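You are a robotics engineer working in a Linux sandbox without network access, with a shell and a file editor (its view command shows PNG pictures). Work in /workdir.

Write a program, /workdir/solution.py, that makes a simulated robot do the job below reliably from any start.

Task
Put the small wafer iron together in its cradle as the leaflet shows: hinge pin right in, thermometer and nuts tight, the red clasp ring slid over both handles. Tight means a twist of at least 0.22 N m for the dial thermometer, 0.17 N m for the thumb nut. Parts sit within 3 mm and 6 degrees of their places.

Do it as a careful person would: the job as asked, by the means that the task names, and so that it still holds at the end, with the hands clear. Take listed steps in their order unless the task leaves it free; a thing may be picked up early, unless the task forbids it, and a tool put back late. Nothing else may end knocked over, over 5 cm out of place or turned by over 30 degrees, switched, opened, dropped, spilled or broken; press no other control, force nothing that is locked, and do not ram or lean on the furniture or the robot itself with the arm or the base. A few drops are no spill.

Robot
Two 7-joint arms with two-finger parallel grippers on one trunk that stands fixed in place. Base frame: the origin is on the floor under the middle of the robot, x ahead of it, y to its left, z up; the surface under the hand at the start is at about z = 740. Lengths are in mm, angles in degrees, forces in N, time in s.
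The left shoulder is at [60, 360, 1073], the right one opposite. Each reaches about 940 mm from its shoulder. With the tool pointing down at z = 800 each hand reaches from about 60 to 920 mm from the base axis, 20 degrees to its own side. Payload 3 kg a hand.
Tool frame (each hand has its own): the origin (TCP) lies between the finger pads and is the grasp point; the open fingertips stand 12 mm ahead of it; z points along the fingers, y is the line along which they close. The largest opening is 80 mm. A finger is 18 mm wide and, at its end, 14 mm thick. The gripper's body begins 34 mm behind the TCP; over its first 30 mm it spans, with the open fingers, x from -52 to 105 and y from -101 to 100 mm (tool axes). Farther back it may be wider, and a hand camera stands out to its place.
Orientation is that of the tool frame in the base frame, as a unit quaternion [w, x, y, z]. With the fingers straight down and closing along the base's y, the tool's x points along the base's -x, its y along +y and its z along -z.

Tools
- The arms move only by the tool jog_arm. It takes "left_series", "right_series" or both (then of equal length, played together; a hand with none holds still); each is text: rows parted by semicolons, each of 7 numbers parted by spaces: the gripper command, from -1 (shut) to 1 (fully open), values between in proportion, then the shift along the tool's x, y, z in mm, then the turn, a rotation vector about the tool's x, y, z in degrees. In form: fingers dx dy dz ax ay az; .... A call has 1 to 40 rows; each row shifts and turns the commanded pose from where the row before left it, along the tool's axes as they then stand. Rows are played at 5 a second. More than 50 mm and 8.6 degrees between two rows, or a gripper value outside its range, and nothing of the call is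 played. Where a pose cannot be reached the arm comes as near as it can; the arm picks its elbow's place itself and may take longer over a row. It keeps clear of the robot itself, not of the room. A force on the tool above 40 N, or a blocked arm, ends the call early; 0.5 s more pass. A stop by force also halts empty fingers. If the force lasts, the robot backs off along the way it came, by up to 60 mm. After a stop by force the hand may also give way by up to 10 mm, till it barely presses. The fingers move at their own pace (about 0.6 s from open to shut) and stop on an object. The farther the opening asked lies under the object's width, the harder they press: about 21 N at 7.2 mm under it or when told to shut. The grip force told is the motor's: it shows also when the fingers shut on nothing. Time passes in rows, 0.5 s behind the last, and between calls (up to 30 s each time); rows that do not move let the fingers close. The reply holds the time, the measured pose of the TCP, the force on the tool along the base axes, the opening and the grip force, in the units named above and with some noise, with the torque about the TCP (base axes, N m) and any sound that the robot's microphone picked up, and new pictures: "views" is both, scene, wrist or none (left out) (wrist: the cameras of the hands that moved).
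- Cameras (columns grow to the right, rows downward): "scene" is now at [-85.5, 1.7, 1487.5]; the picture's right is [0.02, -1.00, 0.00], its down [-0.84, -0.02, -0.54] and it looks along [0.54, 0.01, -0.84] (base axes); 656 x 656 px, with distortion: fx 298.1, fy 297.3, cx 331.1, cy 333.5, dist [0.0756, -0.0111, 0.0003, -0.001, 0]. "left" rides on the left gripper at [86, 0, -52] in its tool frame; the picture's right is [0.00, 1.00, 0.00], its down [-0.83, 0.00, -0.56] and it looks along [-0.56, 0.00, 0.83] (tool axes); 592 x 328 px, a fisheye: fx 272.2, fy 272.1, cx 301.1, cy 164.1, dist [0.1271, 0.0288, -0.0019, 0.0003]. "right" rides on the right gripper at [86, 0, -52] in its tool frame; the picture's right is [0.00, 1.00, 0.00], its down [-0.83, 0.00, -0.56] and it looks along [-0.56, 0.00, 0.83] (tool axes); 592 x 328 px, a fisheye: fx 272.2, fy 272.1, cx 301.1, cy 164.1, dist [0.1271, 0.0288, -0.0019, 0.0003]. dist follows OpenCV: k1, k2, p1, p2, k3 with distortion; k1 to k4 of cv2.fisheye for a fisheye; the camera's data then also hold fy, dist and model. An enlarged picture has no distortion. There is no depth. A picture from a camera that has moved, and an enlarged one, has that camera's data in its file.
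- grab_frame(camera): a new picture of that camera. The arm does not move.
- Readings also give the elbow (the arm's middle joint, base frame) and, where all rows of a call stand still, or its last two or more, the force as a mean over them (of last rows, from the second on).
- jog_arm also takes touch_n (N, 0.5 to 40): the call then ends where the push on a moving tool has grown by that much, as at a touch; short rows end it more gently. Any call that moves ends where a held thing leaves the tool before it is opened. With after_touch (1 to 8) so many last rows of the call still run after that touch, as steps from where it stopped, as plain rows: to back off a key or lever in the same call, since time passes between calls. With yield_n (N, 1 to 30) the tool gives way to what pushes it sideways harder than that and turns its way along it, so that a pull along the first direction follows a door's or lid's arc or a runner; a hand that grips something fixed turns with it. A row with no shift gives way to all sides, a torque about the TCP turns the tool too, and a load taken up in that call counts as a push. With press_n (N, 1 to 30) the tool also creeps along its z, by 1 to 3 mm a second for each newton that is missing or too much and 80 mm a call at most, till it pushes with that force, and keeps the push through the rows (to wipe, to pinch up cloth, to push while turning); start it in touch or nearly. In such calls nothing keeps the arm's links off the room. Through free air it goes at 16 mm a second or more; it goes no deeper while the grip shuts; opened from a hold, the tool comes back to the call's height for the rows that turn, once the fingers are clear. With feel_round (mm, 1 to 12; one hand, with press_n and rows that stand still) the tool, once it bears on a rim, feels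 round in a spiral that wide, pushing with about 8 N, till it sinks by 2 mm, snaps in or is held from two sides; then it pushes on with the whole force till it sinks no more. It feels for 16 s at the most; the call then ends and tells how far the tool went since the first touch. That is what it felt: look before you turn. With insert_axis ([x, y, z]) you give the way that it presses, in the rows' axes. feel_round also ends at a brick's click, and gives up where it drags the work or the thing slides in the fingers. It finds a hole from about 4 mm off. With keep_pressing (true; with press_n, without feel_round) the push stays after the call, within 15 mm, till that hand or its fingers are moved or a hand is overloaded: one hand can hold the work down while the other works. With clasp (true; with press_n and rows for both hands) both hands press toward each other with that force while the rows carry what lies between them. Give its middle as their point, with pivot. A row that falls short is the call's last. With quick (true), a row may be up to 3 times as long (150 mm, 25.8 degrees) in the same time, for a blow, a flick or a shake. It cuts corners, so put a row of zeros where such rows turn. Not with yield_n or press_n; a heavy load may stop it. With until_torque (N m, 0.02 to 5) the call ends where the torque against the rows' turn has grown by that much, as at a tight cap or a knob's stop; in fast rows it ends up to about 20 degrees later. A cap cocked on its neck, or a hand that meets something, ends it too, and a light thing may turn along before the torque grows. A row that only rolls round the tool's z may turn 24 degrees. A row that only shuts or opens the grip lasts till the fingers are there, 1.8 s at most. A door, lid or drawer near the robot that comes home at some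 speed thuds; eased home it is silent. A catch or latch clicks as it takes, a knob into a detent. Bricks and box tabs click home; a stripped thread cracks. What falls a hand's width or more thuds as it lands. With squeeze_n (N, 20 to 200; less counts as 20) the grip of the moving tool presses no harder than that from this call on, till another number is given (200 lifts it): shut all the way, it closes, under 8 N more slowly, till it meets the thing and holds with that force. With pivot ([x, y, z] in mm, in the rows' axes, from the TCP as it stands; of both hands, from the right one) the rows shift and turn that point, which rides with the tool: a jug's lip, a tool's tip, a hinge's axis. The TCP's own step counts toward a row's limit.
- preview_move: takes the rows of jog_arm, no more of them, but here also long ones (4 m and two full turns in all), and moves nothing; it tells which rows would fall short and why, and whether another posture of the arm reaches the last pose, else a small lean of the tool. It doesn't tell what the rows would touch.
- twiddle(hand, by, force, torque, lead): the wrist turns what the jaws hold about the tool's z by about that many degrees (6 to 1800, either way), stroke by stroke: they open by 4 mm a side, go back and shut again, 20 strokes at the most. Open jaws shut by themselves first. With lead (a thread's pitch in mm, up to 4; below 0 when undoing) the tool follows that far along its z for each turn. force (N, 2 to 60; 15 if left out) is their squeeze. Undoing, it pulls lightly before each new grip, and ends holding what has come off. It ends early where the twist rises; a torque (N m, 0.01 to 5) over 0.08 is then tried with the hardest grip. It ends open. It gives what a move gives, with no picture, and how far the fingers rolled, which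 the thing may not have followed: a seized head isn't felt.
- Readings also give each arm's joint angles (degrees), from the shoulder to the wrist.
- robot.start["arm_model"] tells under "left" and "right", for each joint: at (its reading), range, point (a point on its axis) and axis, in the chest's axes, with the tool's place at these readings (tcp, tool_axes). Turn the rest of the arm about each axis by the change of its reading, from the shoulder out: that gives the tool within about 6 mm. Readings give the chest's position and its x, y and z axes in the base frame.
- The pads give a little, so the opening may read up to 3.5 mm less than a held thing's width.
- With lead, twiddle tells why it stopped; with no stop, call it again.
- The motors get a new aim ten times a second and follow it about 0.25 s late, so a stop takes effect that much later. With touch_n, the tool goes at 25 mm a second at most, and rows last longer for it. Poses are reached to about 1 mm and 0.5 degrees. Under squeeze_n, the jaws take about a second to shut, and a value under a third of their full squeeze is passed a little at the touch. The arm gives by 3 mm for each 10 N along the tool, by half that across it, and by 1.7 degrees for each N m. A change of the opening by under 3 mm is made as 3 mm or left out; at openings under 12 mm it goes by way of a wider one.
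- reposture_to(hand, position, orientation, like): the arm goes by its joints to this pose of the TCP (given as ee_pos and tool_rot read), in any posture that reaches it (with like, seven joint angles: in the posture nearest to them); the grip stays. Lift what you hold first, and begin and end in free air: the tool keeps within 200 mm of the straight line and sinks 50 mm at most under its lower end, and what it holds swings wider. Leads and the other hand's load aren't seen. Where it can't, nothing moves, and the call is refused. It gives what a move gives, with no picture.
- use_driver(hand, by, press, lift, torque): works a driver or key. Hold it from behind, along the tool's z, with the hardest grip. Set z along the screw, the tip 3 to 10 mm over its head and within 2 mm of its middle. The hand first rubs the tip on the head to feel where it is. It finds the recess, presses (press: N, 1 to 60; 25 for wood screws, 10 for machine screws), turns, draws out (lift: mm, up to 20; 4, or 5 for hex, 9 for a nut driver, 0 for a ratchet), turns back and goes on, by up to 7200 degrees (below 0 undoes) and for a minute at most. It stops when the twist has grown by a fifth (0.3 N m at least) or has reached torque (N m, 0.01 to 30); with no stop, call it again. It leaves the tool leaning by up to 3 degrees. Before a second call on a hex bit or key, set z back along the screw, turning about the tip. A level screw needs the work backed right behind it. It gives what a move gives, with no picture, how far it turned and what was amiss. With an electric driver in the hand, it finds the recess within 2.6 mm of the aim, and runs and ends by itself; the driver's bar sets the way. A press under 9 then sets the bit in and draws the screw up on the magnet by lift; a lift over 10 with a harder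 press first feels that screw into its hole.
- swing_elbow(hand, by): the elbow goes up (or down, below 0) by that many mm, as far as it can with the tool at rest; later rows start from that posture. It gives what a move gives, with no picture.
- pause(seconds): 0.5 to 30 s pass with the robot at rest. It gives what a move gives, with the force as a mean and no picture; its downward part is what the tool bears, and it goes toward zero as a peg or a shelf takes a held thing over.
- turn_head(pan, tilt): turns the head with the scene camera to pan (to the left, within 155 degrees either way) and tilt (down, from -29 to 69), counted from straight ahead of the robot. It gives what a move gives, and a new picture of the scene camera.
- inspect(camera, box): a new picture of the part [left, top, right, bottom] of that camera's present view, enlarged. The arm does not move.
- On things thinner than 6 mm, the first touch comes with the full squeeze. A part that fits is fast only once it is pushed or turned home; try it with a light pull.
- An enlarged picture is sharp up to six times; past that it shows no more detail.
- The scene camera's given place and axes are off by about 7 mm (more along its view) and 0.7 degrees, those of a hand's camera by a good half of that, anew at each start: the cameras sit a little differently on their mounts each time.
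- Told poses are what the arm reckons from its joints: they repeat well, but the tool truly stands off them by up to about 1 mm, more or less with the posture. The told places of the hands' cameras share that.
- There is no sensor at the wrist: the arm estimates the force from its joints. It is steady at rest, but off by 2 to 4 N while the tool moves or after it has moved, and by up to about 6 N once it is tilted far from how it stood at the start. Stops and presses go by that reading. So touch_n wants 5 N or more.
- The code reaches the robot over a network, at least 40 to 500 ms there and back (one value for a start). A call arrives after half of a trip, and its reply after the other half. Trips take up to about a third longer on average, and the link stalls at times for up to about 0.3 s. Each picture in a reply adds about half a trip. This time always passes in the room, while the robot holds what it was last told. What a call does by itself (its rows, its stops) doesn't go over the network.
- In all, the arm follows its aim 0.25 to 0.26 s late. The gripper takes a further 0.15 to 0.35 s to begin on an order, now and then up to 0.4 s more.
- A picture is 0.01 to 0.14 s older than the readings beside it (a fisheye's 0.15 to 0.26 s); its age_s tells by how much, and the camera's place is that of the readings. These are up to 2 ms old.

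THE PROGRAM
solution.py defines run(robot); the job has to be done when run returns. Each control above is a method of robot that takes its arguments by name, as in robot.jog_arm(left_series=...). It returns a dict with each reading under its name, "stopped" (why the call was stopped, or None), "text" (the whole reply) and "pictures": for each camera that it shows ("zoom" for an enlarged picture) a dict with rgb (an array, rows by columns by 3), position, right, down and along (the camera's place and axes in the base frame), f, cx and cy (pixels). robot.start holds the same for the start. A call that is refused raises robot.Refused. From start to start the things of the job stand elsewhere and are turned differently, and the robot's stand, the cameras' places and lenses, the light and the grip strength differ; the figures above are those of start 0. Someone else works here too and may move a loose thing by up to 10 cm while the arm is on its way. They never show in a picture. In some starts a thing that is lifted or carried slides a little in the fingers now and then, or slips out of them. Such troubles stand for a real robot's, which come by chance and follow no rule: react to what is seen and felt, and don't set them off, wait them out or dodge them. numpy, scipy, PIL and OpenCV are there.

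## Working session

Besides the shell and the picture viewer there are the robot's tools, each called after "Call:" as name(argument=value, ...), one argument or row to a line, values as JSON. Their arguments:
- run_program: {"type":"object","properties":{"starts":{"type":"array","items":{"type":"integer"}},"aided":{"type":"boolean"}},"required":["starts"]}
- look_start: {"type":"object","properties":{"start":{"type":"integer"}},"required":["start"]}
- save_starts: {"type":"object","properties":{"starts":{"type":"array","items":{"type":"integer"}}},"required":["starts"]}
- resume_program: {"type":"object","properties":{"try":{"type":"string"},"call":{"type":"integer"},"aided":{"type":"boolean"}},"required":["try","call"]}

Start 0 reads:
clock: 0.0
left_ee_pos: [583.6, 250.4, 1083.4]
left_tool_rot: [0.0, 0.0, 1.0, 0.001]
left_wrist_force: [0.0, 0.0, 0.0]
left_wrist_torque: [0.0, 0.0, 0.0]
left_width: 80.0
left_finger_force: 0.0
left_joint angles: [4.7, -2.7, 7.0, 119.9, 0.3, 62.9, 11.6]
left_elbow: [126.1, 344.0, 1393.1]
right_ee_pos: [614.9, -266.9, 1030.0]
right_tool_rot: [-0.001, -0.001, 1.0, 0.0]
right_wrist_force: [0.0, 0.0, 0.0]
right_wrist_torque: [0.0, 0.0, 0.0]
right_width: 80.0
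right_finger_force: 0.1
right_joint angles: [4.8, 4.9, 4.8, 118.6, -0.5, 56.5, 9.8]
right_elbow: [168.0, -344.1, 1380.9]
chest position: [0.1, -0.0, 1073.2]
chest axes: [[1.0, 0.0, 0.0], [0.0, 1.0, 0.0], [0.0, 0.0, 1.0]]
head pan, tilt: [1.2, 57.1]
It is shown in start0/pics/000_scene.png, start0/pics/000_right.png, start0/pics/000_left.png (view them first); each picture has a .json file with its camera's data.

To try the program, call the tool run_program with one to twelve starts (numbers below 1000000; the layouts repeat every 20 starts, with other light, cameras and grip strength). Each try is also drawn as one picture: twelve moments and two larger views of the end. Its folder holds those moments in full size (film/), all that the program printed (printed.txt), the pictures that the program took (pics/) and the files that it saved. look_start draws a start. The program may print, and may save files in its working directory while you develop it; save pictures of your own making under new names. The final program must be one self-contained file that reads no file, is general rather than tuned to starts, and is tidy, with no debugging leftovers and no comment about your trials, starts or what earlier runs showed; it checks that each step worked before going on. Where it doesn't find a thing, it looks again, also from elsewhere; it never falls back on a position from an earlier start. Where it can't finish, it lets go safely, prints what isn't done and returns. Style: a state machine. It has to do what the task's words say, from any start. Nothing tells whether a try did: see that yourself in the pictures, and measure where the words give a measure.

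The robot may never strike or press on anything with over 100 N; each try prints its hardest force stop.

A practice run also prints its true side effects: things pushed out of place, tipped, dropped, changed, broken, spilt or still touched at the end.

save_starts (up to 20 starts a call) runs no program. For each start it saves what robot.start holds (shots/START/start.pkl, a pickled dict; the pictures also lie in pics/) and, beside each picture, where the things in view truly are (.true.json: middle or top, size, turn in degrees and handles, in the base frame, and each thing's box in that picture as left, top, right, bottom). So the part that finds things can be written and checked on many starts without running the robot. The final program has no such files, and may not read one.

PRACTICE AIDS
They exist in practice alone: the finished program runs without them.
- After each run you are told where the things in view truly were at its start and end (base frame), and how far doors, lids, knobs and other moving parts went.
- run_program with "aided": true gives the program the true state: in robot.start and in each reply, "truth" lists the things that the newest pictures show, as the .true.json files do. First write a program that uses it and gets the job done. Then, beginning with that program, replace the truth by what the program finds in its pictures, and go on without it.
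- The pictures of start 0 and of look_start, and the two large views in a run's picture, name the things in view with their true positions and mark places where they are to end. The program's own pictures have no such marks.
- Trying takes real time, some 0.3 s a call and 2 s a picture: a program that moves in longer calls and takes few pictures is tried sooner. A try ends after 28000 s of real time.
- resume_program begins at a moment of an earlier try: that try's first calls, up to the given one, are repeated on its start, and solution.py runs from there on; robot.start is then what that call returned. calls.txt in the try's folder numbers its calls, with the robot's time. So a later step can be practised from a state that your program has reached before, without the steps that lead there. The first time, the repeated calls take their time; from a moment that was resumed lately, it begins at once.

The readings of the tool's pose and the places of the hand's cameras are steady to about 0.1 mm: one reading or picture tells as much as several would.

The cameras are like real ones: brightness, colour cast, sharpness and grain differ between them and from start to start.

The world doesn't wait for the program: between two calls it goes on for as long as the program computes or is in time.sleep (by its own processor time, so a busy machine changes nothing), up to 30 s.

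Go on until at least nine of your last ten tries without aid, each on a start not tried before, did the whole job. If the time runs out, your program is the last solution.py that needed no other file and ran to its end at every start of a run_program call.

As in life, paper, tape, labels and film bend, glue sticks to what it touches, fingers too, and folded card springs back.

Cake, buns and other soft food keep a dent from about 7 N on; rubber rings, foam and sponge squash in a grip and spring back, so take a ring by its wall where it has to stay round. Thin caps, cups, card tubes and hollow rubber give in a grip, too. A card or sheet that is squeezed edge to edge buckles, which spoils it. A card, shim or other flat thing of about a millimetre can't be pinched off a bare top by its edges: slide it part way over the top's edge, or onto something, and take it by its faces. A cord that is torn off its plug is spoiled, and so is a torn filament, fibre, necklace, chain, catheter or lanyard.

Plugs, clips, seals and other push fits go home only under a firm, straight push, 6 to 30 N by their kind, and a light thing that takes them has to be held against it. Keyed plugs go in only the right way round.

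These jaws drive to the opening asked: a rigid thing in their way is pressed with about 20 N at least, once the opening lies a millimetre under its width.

```bash
cd /workdir; ls -laR . | head -50; for f in start0/pics/*.json; do echo $f; cat $f; echo; done; nproc; free -g; python3 -V
```

```text
.:
total 16
drwxr-xr-x  4 agent agent 4096 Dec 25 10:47 .
drwxr-xr-x 22 root  root  4096 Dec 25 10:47 ..
drwxr-xr-x  2 agent agent 4096 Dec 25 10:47 pics
drwxr-xr-x  3 agent agent 4096 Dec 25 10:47 start0

./pics:
total 8
drwxr-xr-x 2 agent agent 4096 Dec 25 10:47 .
drwxr-xr-x 4 agent agent 4096 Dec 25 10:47 ..

./start0:
total 12
drwxr-xr-x 3 agent agent 4096 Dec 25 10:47 .
drwxr-xr-x 4 agent agent 4096 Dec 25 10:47 ..
drwxr-xr-x 2 agent agent 4096 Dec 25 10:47 pics

./start0/pics:
total 1204
drwxr-xr-x 2 agent agent   4096 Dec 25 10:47 .
drwxr-xr-x 3 agent agent   4096 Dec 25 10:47 ..
-rw-r--r-- 1 agent agent    269 Jan  1  1970 000_left.json
-rw-r--r-- 1 agent agent 305766 Jan  1  1970 000_left.png
-rw-r--r-- 1 agent agent    269 Jan  1  1970 000_right.json
-rw-r--r-- 1 agent agent 298828 Jan  1  1970 000_right.png
-rw-r--r-- 1 agent agent    268 Jan  1  1970 000_scene.json
-rw-r--r-- 1 agent agent 604365 Jan  1  1970 000_scene.png
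start0/pics/000_left.json
{"position": [496.6, 249.4, 1135.3], "right": [-0.0019, 1.0, 0.0025], "down": [0.8274, 0.0002, 0.5616], "along": [0.5616, 0.0031, -0.8274], "f": 272.2, "cx": 301.1, "cy": 164.1, "fy": 272.1, "dist": [0.1271, 0.0288, -0.0019, 0.0003], "model": "fisheye", "age_s": 0.206}
start0/pics/000_right.json
{"position": [529.3, -266.2, 1082.7], "right": [-0.0038, 1.0, 0.0009], "down": [0.828, 0.0026, 0.5606], "along": [0.5606, 0.0028, -0.8281], "f": 272.2, "cx": 301.1, "cy": 164.1, "fy": 272.1, "dist": [0.1271, 0.0288, -0.0019, 0.0003], "model": "fisheye", "age_s": 0.219}
start0/pics/000_scene.json
{"position": [-85.5, 1.7, 1487.5], "right": [0.0203, -0.9998, 0.0], "down": [-0.8398, -0.017, -0.5426], "along": [0.5425, 0.011, -0.84], "f": 298.1, "cx": 331.1, "cy": 333.5, "fy": 297.3, "dist": [0.0756, -0.0111, 0.0003, -0.001, 0], "model": "radial", "age_s": 0.054}
2
               total        used        free      shared  buff/cache   available
Mem:               3           0           3           0           0           3
Swap:              0           0           0
Python 3.13.15
```

View /workdir/start0/pics/000_scene.png

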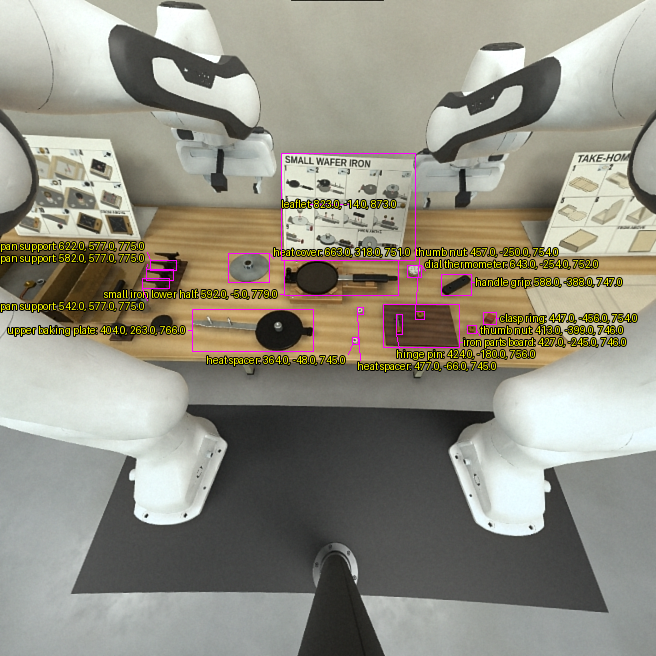

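View /workdir/start0/pics/000_right.png

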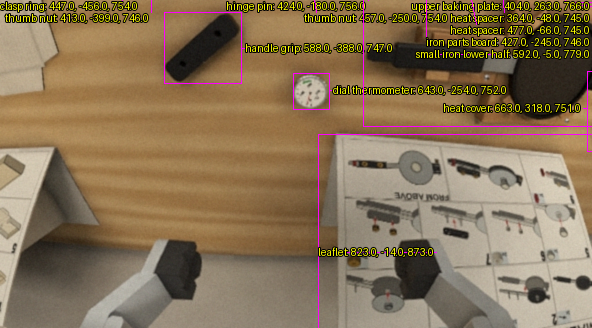

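View /workdir/start0/pics/000_left.png

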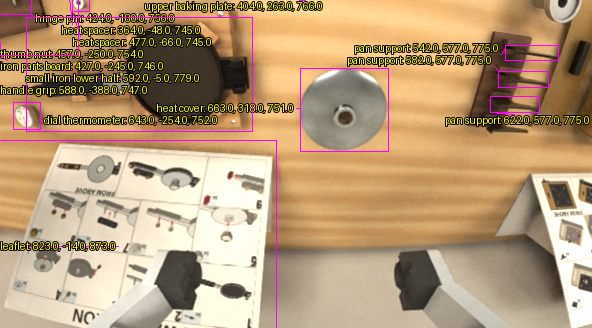

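Call:
save_starts(
  starts=[0,1,2,3,4,5,6,7,8,9,10,11,12,13,14,15,16,17,18,19],
)

```text
shots/0: start.pkl, pics/000_scene.true.json, pics/000_right.true.json, pics/000_left.true.json
shots/1: start.pkl, pics/000_scene.true.json, pics/000_right.true.json, pics/000_left.true.json
shots/2: start.pkl, pics/000_scene.true.json, pics/000_right.true.json, pics/000_left.true.json
shots/3: start.pkl, pics/000_scene.true.json, pics/000_right.true.json, pics/000_left.true.json
shots/4: start.pkl, pics/000_scene.true.json, pics/000_right.true.json, pics/000_left.true.json
shots/5: start.pkl, pics/000_scene.true.json, pics/000_right.true.json, pics/000_left.true.json
shots/6: start.pkl, pics/000_scene.true.json, pics/000_right.true.json, pics/000_left.true.json
shots/7: start.pkl, pics/000_scene.true.json, pics/000_right.true.json, pics/000_left.true.json
shots/8: start.pkl, pics/000_scene.true.json, pics/000_right.true.json, pics/000_left.true.json
shots/9: start.pkl, pics/000_scene.true.json, pics/000_right.true.json, pics/000_left.true.json
shots/10: start.pkl, pics/000_scene.true.json, pics/000_right.true.json, pics/000_left.true.json
shots/11: start.pkl, pics/000_scene.true.json, pics/000_right.true.json, pics/000_left.true.json
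shots/12: start.pkl, pics/000_scene.true.json, pics/000_right.true.json, pics/000_left.true.json
shots/13: start.pkl, pics/000_scene.true.json, pics/000_right.true.json, pics/000_left.true.json
shots/14: start.pkl, pics/000_scene.true.json, pics/000_right.true.json, pics/000_left.true.json
shots/15: start.pkl, pics/000_scene.true.json, pics/000_right.true.json, pics/000_left.true.json
shots/16: start.pkl, pics/000_scene.true.json, pics/000_right.true.json, pics/000_left.true.json
shots/17: start.pkl, pics/000_scene.true.json, pics/000_right.true.json, pics/000_left.true.json
shots/18: start.pkl, pics/000_scene.true.json, pics/000_right.true.json, pics/000_left.true.json
shots/19: start.pkl, pics/000_scene.true.json, pics/000_right.true.json, pics/000_left.true.json
```

```bash
cd /workdir; ls -R shots/0; cat shots/0/pics/000_scene.true.json; echo; python3 -c "
import pickle
s=pickle.load(open('shots/0/start.pkl','rb'))
for k,v in s.items():
    if k=='pictures':
        for c,p in v.items():
            print(c,{a:(b.shape if a=='rgb' else b) for a,b in p.items()})
    else: print(repr(k),':',v)
"; pip list 2>/dev/null
```

```text
shots/0:
pics
start.pkl

shots/0/pics:
000_left.json
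000_left.png
000_left.true.json
000_right.json
000_right.png
000_right.true.json
000_scene.json
000_scene.png
000_scene.true.json
{"time_s": 0.0, "things": [{"name": "upper baking plate", "centre": [404.0, 263.0, 766.0], "size": [368.0, 143.0, 51.0], "yaw": 86.0, "tilt": 0, "foot_top_z": [740.0, 791.0], "box": [192, 309, 313, 351]}, {"name": "hinge pin", "centre": [424.0, -180.0, 756.0], "size": [15.0, 15.0, 70.0], "yaw": -90.0, "tilt": 90, "foot_top_z": [748.0, 763.0], "box": [396, 314, 402, 334]}, {"name": "heat cover", "centre": [663.0, 318.0, 751.0], "size": [135.0, 135.0, 22.0], "yaw": -4.0, "tilt": 0, "foot_top_z": [740.0, 762.0], "box": [228, 253, 269, 282]}, {"name": "handle grip", "centre": [588.0, -388.0, 747.0], "size": [108.0, 30.0, 14.0], "yaw": 124.0, "tilt": 0, "foot_top_z": [740.0, 754.0], "box": [441, 274, 471, 295]}, {"name": "clasp ring", "centre": [447.0, -456.0, 754.0], "size": [14.0, 24.0, 27.0], "yaw": 148.0, "tilt": 0, "foot_top_z": [740.0, 767.0], "box": [483, 312, 496, 324]}, {"name": "heat spacer", "centre": [364.0, -48.0, 745.0], "size": [16.0, 16.0, 10.0], "yaw": -113.0, "tilt": 0, "foot_top_z": [740.0, 750.0], "box": [352, 337, 358, 344]}, {"name": "heat spacer", "centre": [477.0, -66.0, 745.0], "size": [16.0, 16.0, 10.0], "yaw": -14.0, "tilt": 0, "foot_top_z": [740.0, 750.0], "box": [357, 307, 363, 314]}, {"name": "dial thermometer", "centre": [643.0, -254.0, 752.0], "size": [43.0, 43.0, 24.0], "yaw": 140.0, "tilt": 0, "foot_top_z": [740.0, 764.0], "box": [407, 265, 421, 277]}, {"name": "thumb nut", "centre": [457.0, -250.0, 754.0], "size": [22.0, 22.0, 12.0], "yaw": -90.0, "tilt": 0, "foot_top_z": [748.0, 760.0], "box": [415, 311, 424, 319]}, {"name": "thumb nut", "centre": [413.0, -399.0, 746.0], "size": [22.0, 22.0, 12.0], "yaw": 157.0,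 "tilt": 0, "foot_top_z": [740.0, 752.0], "box": [467, 325, 476, 333]}, {"name": "iron parts board", "centre": [427.0, -245.0, 746.0], "size": [210.0, 150.0, 13.0], "yaw": -90.0, "tilt": 0, "foot_top_z": [740.0, 753.0], "box": [383, 304, 459, 347]}, {"name": "small iron lower half", "centre": [592.0, -5.0, 779.0], "size": [371.0, 143.0, 29.0], "yaw": -90.0, "tilt": 0, "foot_top_z": [764.0, 793.0], "box": [284, 260, 398, 295]}, {"name": "leaflet", "centre": [823.0, -14.0, 873.0], "size": [420.0, 193.0, 265.0], "yaw": -95.0, "tilt": 0, "foot_top_z": [740.0, 1005.0], "box": [281, 153, 415, 260]}, {"name": "pan support", "centre": [582.0, 577.0, 775.0], "size": [78.0, 4.0, 55.0], "yaw": -90.0, "tilt": 0, "foot_top_z": [748.0, 803.0], "box": [146, 269, 173, 280]}, {"name": "pan support", "centre": [622.0, 577.0, 775.0], "size": [78.0, 4.0, 55.0], "yaw": -90.0, "tilt": 0, "foot_top_z": [748.0, 803.0], "box": [150, 260, 176, 270]}, {"name": "pan support", "centre": [542.0, 577.0, 775.0], "size": [78.0, 4.0, 55.0], "yaw": -90.0, "tilt": 0, "foot_top_z": [748.0, 803.0], "box": [142, 278, 169, 288]}]}
'stopped' : None
'text' : clock: 0.0
left_ee_pos: [583.6, 250.4, 1083.4]
left_tool_rot: [0.0, 0.0, 1.0, 0.001]
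left_wrist_force: [0.0, 0.0, 0.0]
left_wrist_torque: [0.0, 0.0, 0.0]
left_width: 80.0
left_finger_force: 0.0
left_joint angles: [4.7, -2.7, 7.0, 119.9, 0.3, 62.9, 11.6]
left_elbow: [126.1, 344.0, 1393.1]
right_ee_pos: [614.9, -266.9, 1030.0]
right_tool_rot: [-0.001, -0.001, 1.0, 0.0]
right_wrist_force: [0.0, 0.0, 0.0]
right_wrist_torque: [0.0, 0.0, 0.0]
right_width: 80.0
right_finger_force: 0.1
right_joint angles: [4.8, 4.9, 4.8, 118.6, -0.5, 56.5, 9.8]
right_elbow: [168.0, -344.1, 1380.9]
chest position: [0.1, -0.0, 1073.2]
chest axes: [[1.0, 0.0, 0.0], [0.0, 1.0, 0.0], [0.0, 0.0, 1.0]]
head pan, tilt: [1.2, 57.1]
'clock' : 0.0
'left_ee_pos' : [583.6, 250.4, 1083.4]
'left_tool_rot' : [0.0, 0.0, 1.0, 0.001]
'left_wrist_force' : [0.0, 0.0, 0.0]
'left_wrist_torque' : [0.0, 0.0, 0.0]
'left_width' : 80.0
'left_finger_force' : 0.0
'left_joint angles' : [4.7, -2.7, 7.0, 119.9, 0.3, 62.9, 11.6]
'left_elbow' : [126.1, 344.0, 1393.1]
'right_ee_pos' : [614.9, -266.9, 1030.0]
'right_tool_rot' : [-0.001, -0.001, 1.0, 0.0]
'right_wrist_force' : [0.0, 0.0, 0.0]
'right_wrist_torque' : [0.0, 0.0, 0.0]
'right_width' : 80.0
'right_finger_force' : 0.1
'right_joint angles' : [4.8, 4.9, 4.8, 118.6, -0.5, 56.5, 9.8]
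'right_elbow' : [168.0, -344.1, 1380.9]
'chest position' : [0.1, -0.0, 1073.2]
'chest axes' : [[1.0, 0.0, 0.0], [0.0, 1.0, 0.0], [0.0, 0.0, 1.0]]
'head pan, tilt' : [1.2, 57.1]
scene {'position': array([ -85.5,    1.7, 1487.5]), 'right': array([ 0.0203, -0.9998,  0.    ]), 'down': array([-0.8398, -0.017 , -0.5426]), 'along': array([ 0.5425,  0.011 , -0.84  ]), 'f': 298.1, 'cx': 331.1, 'cy': 333.5, 'fy': 297.3, 'dist': array([ 0.0756, -0.0111,  0.0003, -0.001 ,  0.    ]), 'model': 'radial', 'age_s': 0.054, 'rgb': (656, 656, 3)}
right {'position': array([ 529.3, -266.2, 1082.7]), 'right': array([-3.8e-03,  1.0e+00,  9.0e-04]), 'down': array([0.828 , 0.0026, 0.5606]), 'along': array([ 0.5606,  0.0028, -0.8281]), 'f': 272.2, 'cx': 301.1, 'cy': 164.1, 'fy': 272.1, 'dist': array([ 0.1271,  0.0288, -0.0019,  0.0003]), 'model': 'fisheye', 'age_s': 0.219, 'rgb': (328, 592, 3)}
left {'position': array([ 496.6,  249.4, 1135.3]), 'right': array([-0.0019,  1.    ,  0.0025]), 'down': array([8.274e-01, 2.000e-04, 5.616e-01]), 'along': array([ 0.5616,  0.0031, -0.8274]), 'f': 272.2, 'cx': 301.1, 'cy': 164.1, 'fy': 272.1, 'dist': array([ 0.1271,  0.0288, -0.0019,  0.0003]), 'model': 'fisheye', 'age_s': 0.206, 'rgb': (328, 592, 3)}
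'arm_model' : {'left': {'at': [4.71, -2.7, 7.05, 119.85, 0.26, 62.88, 11.63], 'range': [[-164.0, 164.0], [-99.0, 99.0], [-164.0, 164.0], [6.0, 174.0], [-164.0, 164.0], [-33.0, 179.0], [-209.0, 119.0]], 'point': [[60.0, 360.0, 0.0], [60.0, 360.0, 0.0], [45.1, 361.2, 315.6], [125.8, 344.4, 319.5], [497.3, 267.8, 217.6], [497.3, 267.8, 217.6], [583.4, 250.2, 110.5]], 'axis': [[0.0, 0.0, -1.0], [0.0821, 0.9966, 0.0], [0.047, -0.0039, -0.9989], [0.2036, 0.979, 0.0058], [-0.8716, 0.1786, 0.4566], [0.2016, 0.9795, 0.0018], [0.0004, -0.0019, 1.0]], 'slides': [False, False, False, False, False, False, False], 'tcp': [583.4, 250.4, 10.5], 'tool_axes': [[-1.0, 0.0, 0.0004], [0.0001, 1.0, 0.0019], [-0.0004, 0.0019, -1.0]]}, 'right': {'at': [4.8, 4.94, 4.82, 118.64, -0.48, 56.51, 9.76], 'range': [[-164.0, 164.0], [-99.0, 99.0], [-164.0, 164.0], [6.0, 174.0], [-164.0, 164.0], [-33.0, 179.0], [-209.0, 119.0]], 'point': [[60.0, -360.0, 0.0], [60.0, -360.0, 0.0], [87.1, -357.7, 314.8], [168.2, -344.0, 307.7], [528.5, -282.0, 164.2], [528.5, -282.0, 164.2], [615.0, -266.9, 57.1]], 'axis': [[0.0, 0.0, 1.0], [-0.0836, 0.9965, 0.0], [0.0859, 0.0072, 0.9963], [-0.1667, 0.986, 0.0072], [0.8209, 0.1428, -0.5529], [-0.1712, 0.9852, 0.0003], [-0.0013, 0.0001, -1.0]], 'slides': [False, False, False, False, False, False, False], 'tcp': [614.9, -266.9, -42.9], 'tool_axes': [[-1.0, -0.0017, 0.0013], [-0.0017, 1.0, 0.0001], [-0.0013, 0.0001, -1.0]]}}
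```

```bash
cd /workdir; python3 -c "
import numpy, scipy, cv2, PIL
print(numpy.__version__, scipy.__version__, cv2.__version__, PIL.__version__)
"; python3 -c "import matplotlib" ; python3 -c "import torch"; python3 -c "import sklearn"; python3 -c "import numba"; which gcc g++ cc
python3 - <<'E'
import json
for s in range(20):
    seen={}
    for c in ['scene','left','right']:
        d=json.load(open(f'shots/{s}/pics/000_{c}.true.json'))
        for t in d['things']:
            seen[(t['name'],tuple(t['centre']))]=t
    print('== start',s)
    for (n,c),t in sorted(seen.items()):
        print('  ',n,c,t['size'],t['yaw'],t['tilt'],t['foot_top_z'], {k:v for k,v in t.items() if k not in ('name','centre','size','yaw','tilt','foot_top_z','box')} or '')
E
```

```text
2.3.5 1.16.1 4.12.0 12.3.0
== start 0
   clasp ring (447.0, -456.0, 754.0) [14.0, 24.0, 27.0] 148.0 0 [740.0, 767.0] 
   dial thermometer (643.0, -254.0, 752.0) [43.0, 43.0, 24.0] 140.0 0 [740.0, 764.0] 
   handle grip (588.0, -388.0, 747.0) [108.0, 30.0, 14.0] 124.0 0 [740.0, 754.0] 
   heat cover (663.0, 318.0, 751.0) [135.0, 135.0, 22.0] -4.0 0 [740.0, 762.0] 
   heat spacer (364.0, -48.0, 745.0) [16.0, 16.0, 10.0] -113.0 0 [740.0, 750.0] 
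   heat spacer (477.0, -66.0, 745.0) [16.0, 16.0, 10.0] -14.0 0 [740.0, 750.0] 
   hinge pin (424.0, -180.0, 756.0) [15.0, 15.0, 70.0] -90.0 90 [748.0, 763.0] 
   iron parts board (427.0, -245.0, 746.0) [210.0, 150.0, 13.0] -90.0 0 [740.0, 753.0] 
   leaflet (823.0, -14.0, 873.0) [420.0, 193.0, 265.0] -95.0 0 [740.0, 1005.0] 
   pan support (542.0, 577.0, 775.0) [78.0, 4.0, 55.0] -90.0 0 [748.0, 803.0] 
   pan support (582.0, 577.0, 775.0) [78.0, 4.0, 55.0] -90.0 0 [748.0, 803.0] 
   pan support (622.0, 577.0, 775.0) [78.0, 4.0, 55.0] -90.0 0 [748.0, 803.0] 
   small iron lower half (592.0, -5.0, 779.0) [371.0, 143.0, 29.0] -90.0 0 [764.0, 793.0] 
   thumb nut (413.0, -399.0, 746.0) [22.0, 22.0, 12.0] 157.0 0 [740.0, 752.0] 
   thumb nut (457.0, -250.0, 754.0) [22.0, 22.0, 12.0] -90.0 0 [748.0, 760.0] 
   upper baking plate (404.0, 263.0, 766.0) [368.0, 143.0, 51.0] 86.0 0 [740.0, 791.0] 
== start 1
   clasp ring (450.0, -501.0, 754.0) [14.0, 24.0, 27.0] 122.0 0 [740.0, 767.0] 
   dial thermometer (754.0, -280.0, 752.0) [43.0, 43.0, 24.0] -158.0 0 [740.0, 764.0] 
   handle grip (602.0, -399.0, 747.0) [108.0, 30.0, 14.0] 96.0 0 [740.0, 754.0] 
   heat cover (610.0, 190.0, 751.0) [135.0, 135.0, 22.0] -96.0 0 [740.0, 762.0] 
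   heat spacer (426.0, -107.0, 745.0) [16.0, 16.0, 10.0] 28.0 0 [740.0, 750.0] 
   heat spacer (677.0, -170.0, 745.0) [16.0, 16.0, 10.0] -20.0 0 [740.0, 750.0] 
   hinge pin (411.0, -259.0, 756.0) [15.0, 15.0, 70.0] -85.0 90 [748.0, 763.0] 
   iron parts board (420.0, -324.0, 746.0) [210.0, 150.0, 13.0] -85.0 0 [740.0, 753.0] 
   leaflet (835.0, -11.0, 873.0) [420.0, 193.0, 265.0] -94.0 0 [740.0, 1005.0] 
   small iron lower half (592.0, -105.0, 779.0) [371.0, 143.0, 29.0] -90.0 0 [764.0, 793.0] 
   thumb nut (450.0, -326.0, 754.0) [22.0, 22.0, 12.0] -85.0 0 [748.0, 760.0] 
   thumb nut (487.0, -408.0, 754.0) [22.0, 22.0, 12.0] -44.0 0 [748.0, 760.0] 
   upper baking plate (407.0, 176.0, 766.0) [368.0, 143.0, 51.0] 98.0 0 [740.0, 791.0] 
== start 2
   clasp ring (431.0, -516.0, 754.0) [14.0, 24.0, 27.0] 176.0 0 [740.0, 767.0] 
   dial thermometer (689.0, -359.0, 752.0) [43.0, 43.0, 24.0] 32.0 0 [740.0, 764.0] 
   handle grip (574.0, -353.0, 747.0) [108.0, 30.0, 14.0] -82.0 0 [740.0, 754.0] 
   heat cover (599.0, 321.0, 751.0) [135.0, 135.0, 22.0] 147.0 0 [740.0, 762.0] 
   heat spacer (339.0, -385.0, 749.0) [16.0, 16.0, 10.0] -157.0 41 [738.0, 760.0] 
   heat spacer (437.0, -149.0, 745.0) [16.0, 16.0, 10.0] -87.0 0 [740.0, 750.0] 
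   hinge pin (412.0, -226.0, 756.0) [15.0, 15.0, 70.0] -88.0 90 [748.0, 763.0] 
   iron parts board (417.0, -291.0, 746.0) [210.0, 150.0, 13.0] -88.0 0 [740.0, 753.0] 
   leaflet (851.0, 46.0, 873.0) [420.0, 193.0, 265.0] -82.0 0 [740.0, 1005.0] 
   small iron lower half (592.0, -55.0, 779.0) [371.0, 143.0, 29.0] -90.0 0 [764.0, 793.0] Traceback (most recent call last):
  File "<string>", line 1, in <module>
    import matplotlib
ModuleNotFoundError: No module named 'matplotlib'
Traceback (most recent call last):
  File "<string>", line 1, in <module>
    import torch
ModuleNotFoundError: No module named 'torch'
Traceback (most recent call last):
  File "<string>", line 1, in <module>
    import sklearn
ModuleNotFoundError: No module named 'sklearn'
Traceback (most recent call last):
  File "<string>", line 1, in <module>
    import numba
ModuleNotFoundError: No module named 'numba'
which: no gcc in (/usr/local/sbin:/usr/local/bin:/usr/sbin:/usr/bin:/sbin:/bin)
which: no g++ in (/usr/local/sbin:/usr/local/bin:/usr/sbin:/usr/bin:/sbin:/bin)
which: no cc in (/usr/local/sbin:/usr/local/bin:/usr/sbin:/usr/bin:/sbin:/bin)
Traceback (most recent call last):
  File "<stdin>", line 10, in <module>
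KeyError: 'size'
```

```bash
cd /workdir; cat > solution.py <<'E'
import numpy as np
from PIL import Image
def run(robot):
    def sv(r,n,c='zoom'):
        Image.fromarray(r['pictures'][c]['rgb']).save(n+'.png')
        print(n,{k:(v.shape if k=='rgb' else v) for k,v in r['pictures'][c].items()})
        print(r['text'])
    sv(robot.inspect(camera='scene',box=[278,150,420,262]),'leaf')
    sv(robot.inspect(camera='scene',box=[280,165,350,215]),'leafa')
    sv(robot.inspect(camera='scene',box=[345,165,418,215]),'leafb')
    sv(robot.inspect(camera='scene',box=[280,205,350,260]),'leafc')
    sv(robot.inspect(camera='scene',box=[345,205,418,260]),'leafd')
    sv(robot.inspect(camera='scene',box=[275,245,410,315]),'iron')
    sv(robot.inspect(camera='scene',box=[185,290,320,360]),'plate')
    sv(robot.inspect(camera='scene',box=[340,255,510,360]),'parts')
E
```

```text
(no output)
```

Call:
run_program(
  starts=[0],
)

```text
start 0: the program ran to its end; ended at 5 s after 8 calls; force stops 0; side effects: none; picture: runs/002_start0/film.png
truly, at the start (base frame, mm): upper baking plate middle [404.0, 263.0, 766.0], turned 86.0 degrees; hinge pin middle [424.0, -180.0, 756.0], turned -90.0 degrees; heat cover middle [663.0, 318.0, 751.0], turned -4.0 degrees; handle grip middle [588.0, -388.0, 747.0], turned 124.0 degrees; clasp ring middle [447.0, -456.0, 754.0], turned 148.0 degrees; heat spacer middle [364.0, -48.0, 745.0], turned -113.0 degrees; heat spacer middle [477.0, -66.0, 745.0], turned -14.0 degrees; dial thermometer middle [643.0, -254.0, 752.0], turned 140.0 degrees; thumb nut middle [457.0, -250.0, 754.0], turned -90.0 degrees; thumb nut middle [413.0, -399.0, 746.0], turned 157.0 degrees; iron parts board middle [427.0, -245.0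, 746.0], turned -90.0 degrees; small iron lower half middle [592.0, -5.0, 779.0], turned -90.0 degrees; leaflet middle [823.0, -14.0, 873.0], turned -95.0 degrees; pan support middle [582.0, 577.0, 775.0], turned -90.0 degrees; pan support middle [622.0, 577.0, 775.0], turned -90.0 degrees; pan support middle [542.0, 577.0, 775.0], turned -90.0 degrees
truly, at the end (base frame, mm): upper baking plate middle [404.0, 263.0, 766.0], turned 86.0 degrees; hinge pin middle [424.0, -180.0, 756.0], turned -90.0 degrees; heat cover middle [663.0, 318.0, 751.0], turned -4.0 degrees; handle grip middle [588.0, -388.0, 747.0], turned 124.0 degrees; clasp ring middle [447.0, -456.0, 754.0], turned 148.0 degrees; heat spacer middle [364.0, -48.0, 745.0], turned -113.0 degrees; heat spacer middle [477.0, -66.0, 745.0], turned -14.0 degrees; dial thermometer middle [643.0, -254.0, 752.0], turned 140.0 degrees; thumb nut middle [457.0, -250.0, 754.0], turned -90.0 degrees; thumb nut middle [413.0, -399.0, 746.0], turned 157.0 degrees; iron parts board middle [427.0, -245.0, 746.0], turned -90.0 degrees; small iron lower half middle [592.0, -5.0, 779.0], turned -90.0 degrees; leaflet middle [823.0, -14.0, 873.0], turned -95.0 degrees; pan support middle [582.0, 577.0, 775.0], turned -90.0 degrees; pan support middle [622.0, 577.0, 775.0], turned -90.0 degrees; pan support middle [542.0, 577.0, 775.0], turned -90.0 degrees
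leaf {'position': array([ -85.5,    1.7, 1487.5]), 'right': array([ 0.0203, -0.9998,  0.    ]), 'down': array([-0.8398, -0.017 , -0.5426]), 'along': array([ 0.5425,  0.011 , -0.84  ]), 'f': 1388.9, 'cx': 245.4, 'cy': 911.3, 'age_s': 0.037, 'rgb': (656, 656, 3)}
4.66 times; it has an f, cx and cy of its own
leafa {'position': array([ -85.5,    1.7, 1487.5]), 'right': array([ 0.0203, -0.9998,  0.    ]), 'down': array([-0.8398, -0.017 , -0.5426]), 'along': array([ 0.5425,  0.011 , -0.84  ]), 'f': 2830.2, 'cx': 477.8, 'cy': 1669.0, 'age_s': 0.029, 'rgb': (656, 656, 3)}
9.49 times; it has an f, cx and cy of its own
leafb {'position': array([ -85.5,    1.7, 1487.5]), 'right': array([ 0.0203, -0.9998,  0.    ]), 'down': array([-0.8398, -0.017 , -0.5426]), 'along': array([ 0.5425,  0.011 , -0.84  ]), 'f': 2721.5, 'cx': -125.3, 'cy': 1616.1, 'age_s': 0.044, 'rgb': (656, 656, 3)}
9.13 times; it has an f, cx and cy of its own
leafc {'position': array([ -85.5,    1.7, 1487.5]), 'right': array([ 0.0203, -0.9998,  0.    ]), 'down': array([-0.8398, -0.017 , -0.5426]), 'along': array([ 0.5425,  0.011 , -0.84  ]), 'f': 2811.5, 'cx': 478.2, 'cy': 1272.9, 'age_s': 0.032, 'rgb': (656, 656, 3)}
9.43 times; it has an f, cx and cy of its own
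leafd {'position': array([ -85.5,    1.7, 1487.5]), 'right': array([ 0.0203, -0.9998,  0.    ]), 'down': array([-0.8398, -0.017 , -0.5426]), 'along': array([ 0.5425,  0.011 , -0.84  ]), 'f': 2704.2, 'cx': -125.2, 'cy': 1235.8, 'age_s': 0.048, 'rgb': (656, 656, 3)}
9.07 times; it has an f, cx and cy of its own
iron {'position': array([ -85.5,    1.7, 1487.5]), 'right': array([ 0.0203, -0.9998,  0.    ]), 'down': array([-0.8398, -0.017 , -0.5426]), 'along': array([ 0.5425,  0.011 , -0.84  ]), 'f': 1454.6, 'cx': 272.8, 'cy': 588.1, 'age_s': 0.036, 'rgb': (656, 656, 3)}
4.88 times; it has an f, cx and cy of its own
plate {'position': array([ -85.5,    1.7, 1487.5]), 'right': array([ 0.0203, -0.9998,  0.    ]), 'down': array([-0.8398, -0.017 , -0.5426]), 'along': array([ 0.5425,  0.011 , -0.84  ]), 'f': 1477.3, 'cx': 711.0, 'cy': 369.9, 'age_s': 0.028, 'rgb': (656, 656, 3)}
4.96 times; it has an f, cx and cy of its own
parts {'position': array([ -85.5,    1.7, 1487.5]), 'right': array([ 0.0203, -0.9998,  0.    ]), 'down': array([-0.8398, -0.017 , -0.5426]), 'along': array([ 0.5425,  0.011 , -0.84  ]), 'f': 1178.5, 'cx': -35.2, 'cy': 430.1, 'age_s': 0.04, 'rgb': (656, 656, 3)}
3.95 times; it has an f, cx and cy of its own
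```

```bash
cd /workdir; ls -R runs/002_start0; cat runs/002_start0/calls.txt
```

```text
runs/002_start0:
calls.txt
film
film.png
iron.png
leaf.png
leafa.png
leafb.png
leafc.png
leafd.png
parts.png
pics
plate.png
printed.txt
solution.py

runs/002_start0/film:
00_0s.png
01_0s.png
02_0s.png
03_0s.png
04_0s.png
05_0s.png
06_5s.png
07_5s.png
08_5s.png
09_5s.png
10_5s.png
11_5s.png

runs/002_start0/pics:
000_left.json
000_left.png
000_right.json
000_right.png
000_scene.json
000_scene.png
001_zoom.json
001_zoom.png
002_zoom.json
002_zoom.png
003_zoom.json
003_zoom.png
004_zoom.json
004_zoom.png
005_zoom.json
005_zoom.png
006_zoom.json
006_zoom.png
007_zoom.json
007_zoom.png
008_zoom.json
008_zoom.png
1 0.1 s inspect
2 0.8 s inspect
3 1.5 s inspect
4 2.1 s inspect
5 2.8 s inspect
6 3.5 s inspect
7 4.2 s inspect
8 4.8 s inspect
```

View /workdir/runs/002_start0/leaf.png

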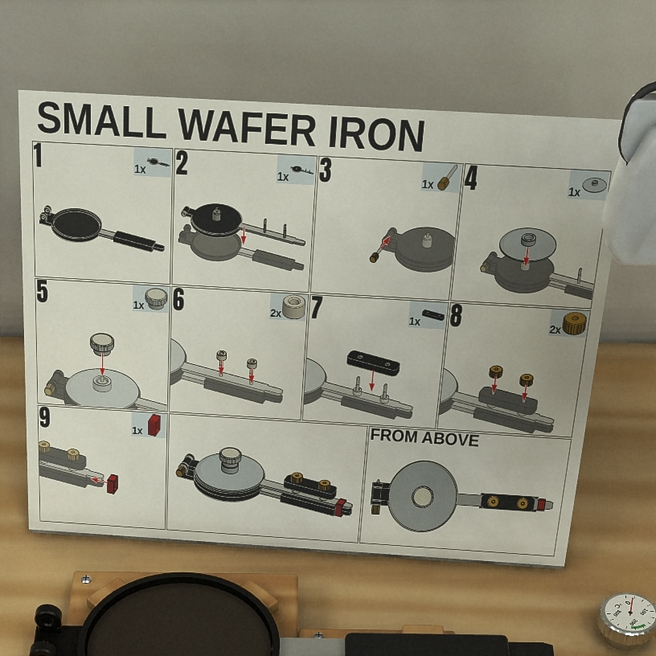

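View /workdir/runs/002_start0/film.png

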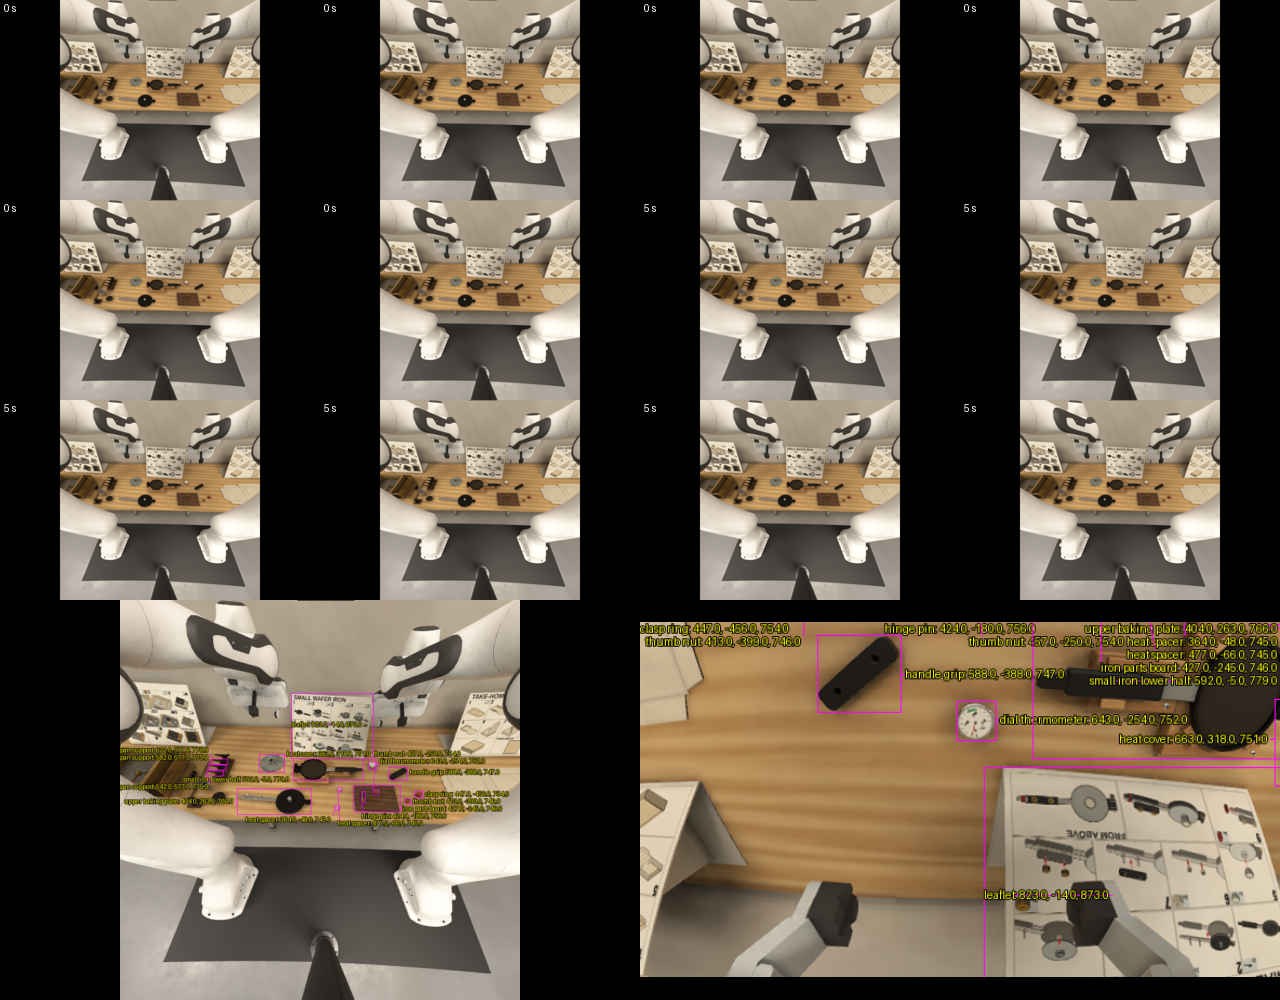

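```bash
cd /workdir/runs/002_start0; python3 -c "
from PIL import Image
def m(ns,o,c=2):
    ims=[Image.open(n+'.png') for n in ns]
    W=Image.new('RGB',(656*c,656*((len(ims)+c-1)//c)))
    for i,im in enumerate(ims): W.paste(im,(656*(i%c),656*(i//c)))
    W.save(o)
m(['leafa','leafb','leafc','leafd'],'/tmp/a.png')
m(['iron','plate','parts'],'/tmp/b.png',3)
"
```

```text
(no output)
```

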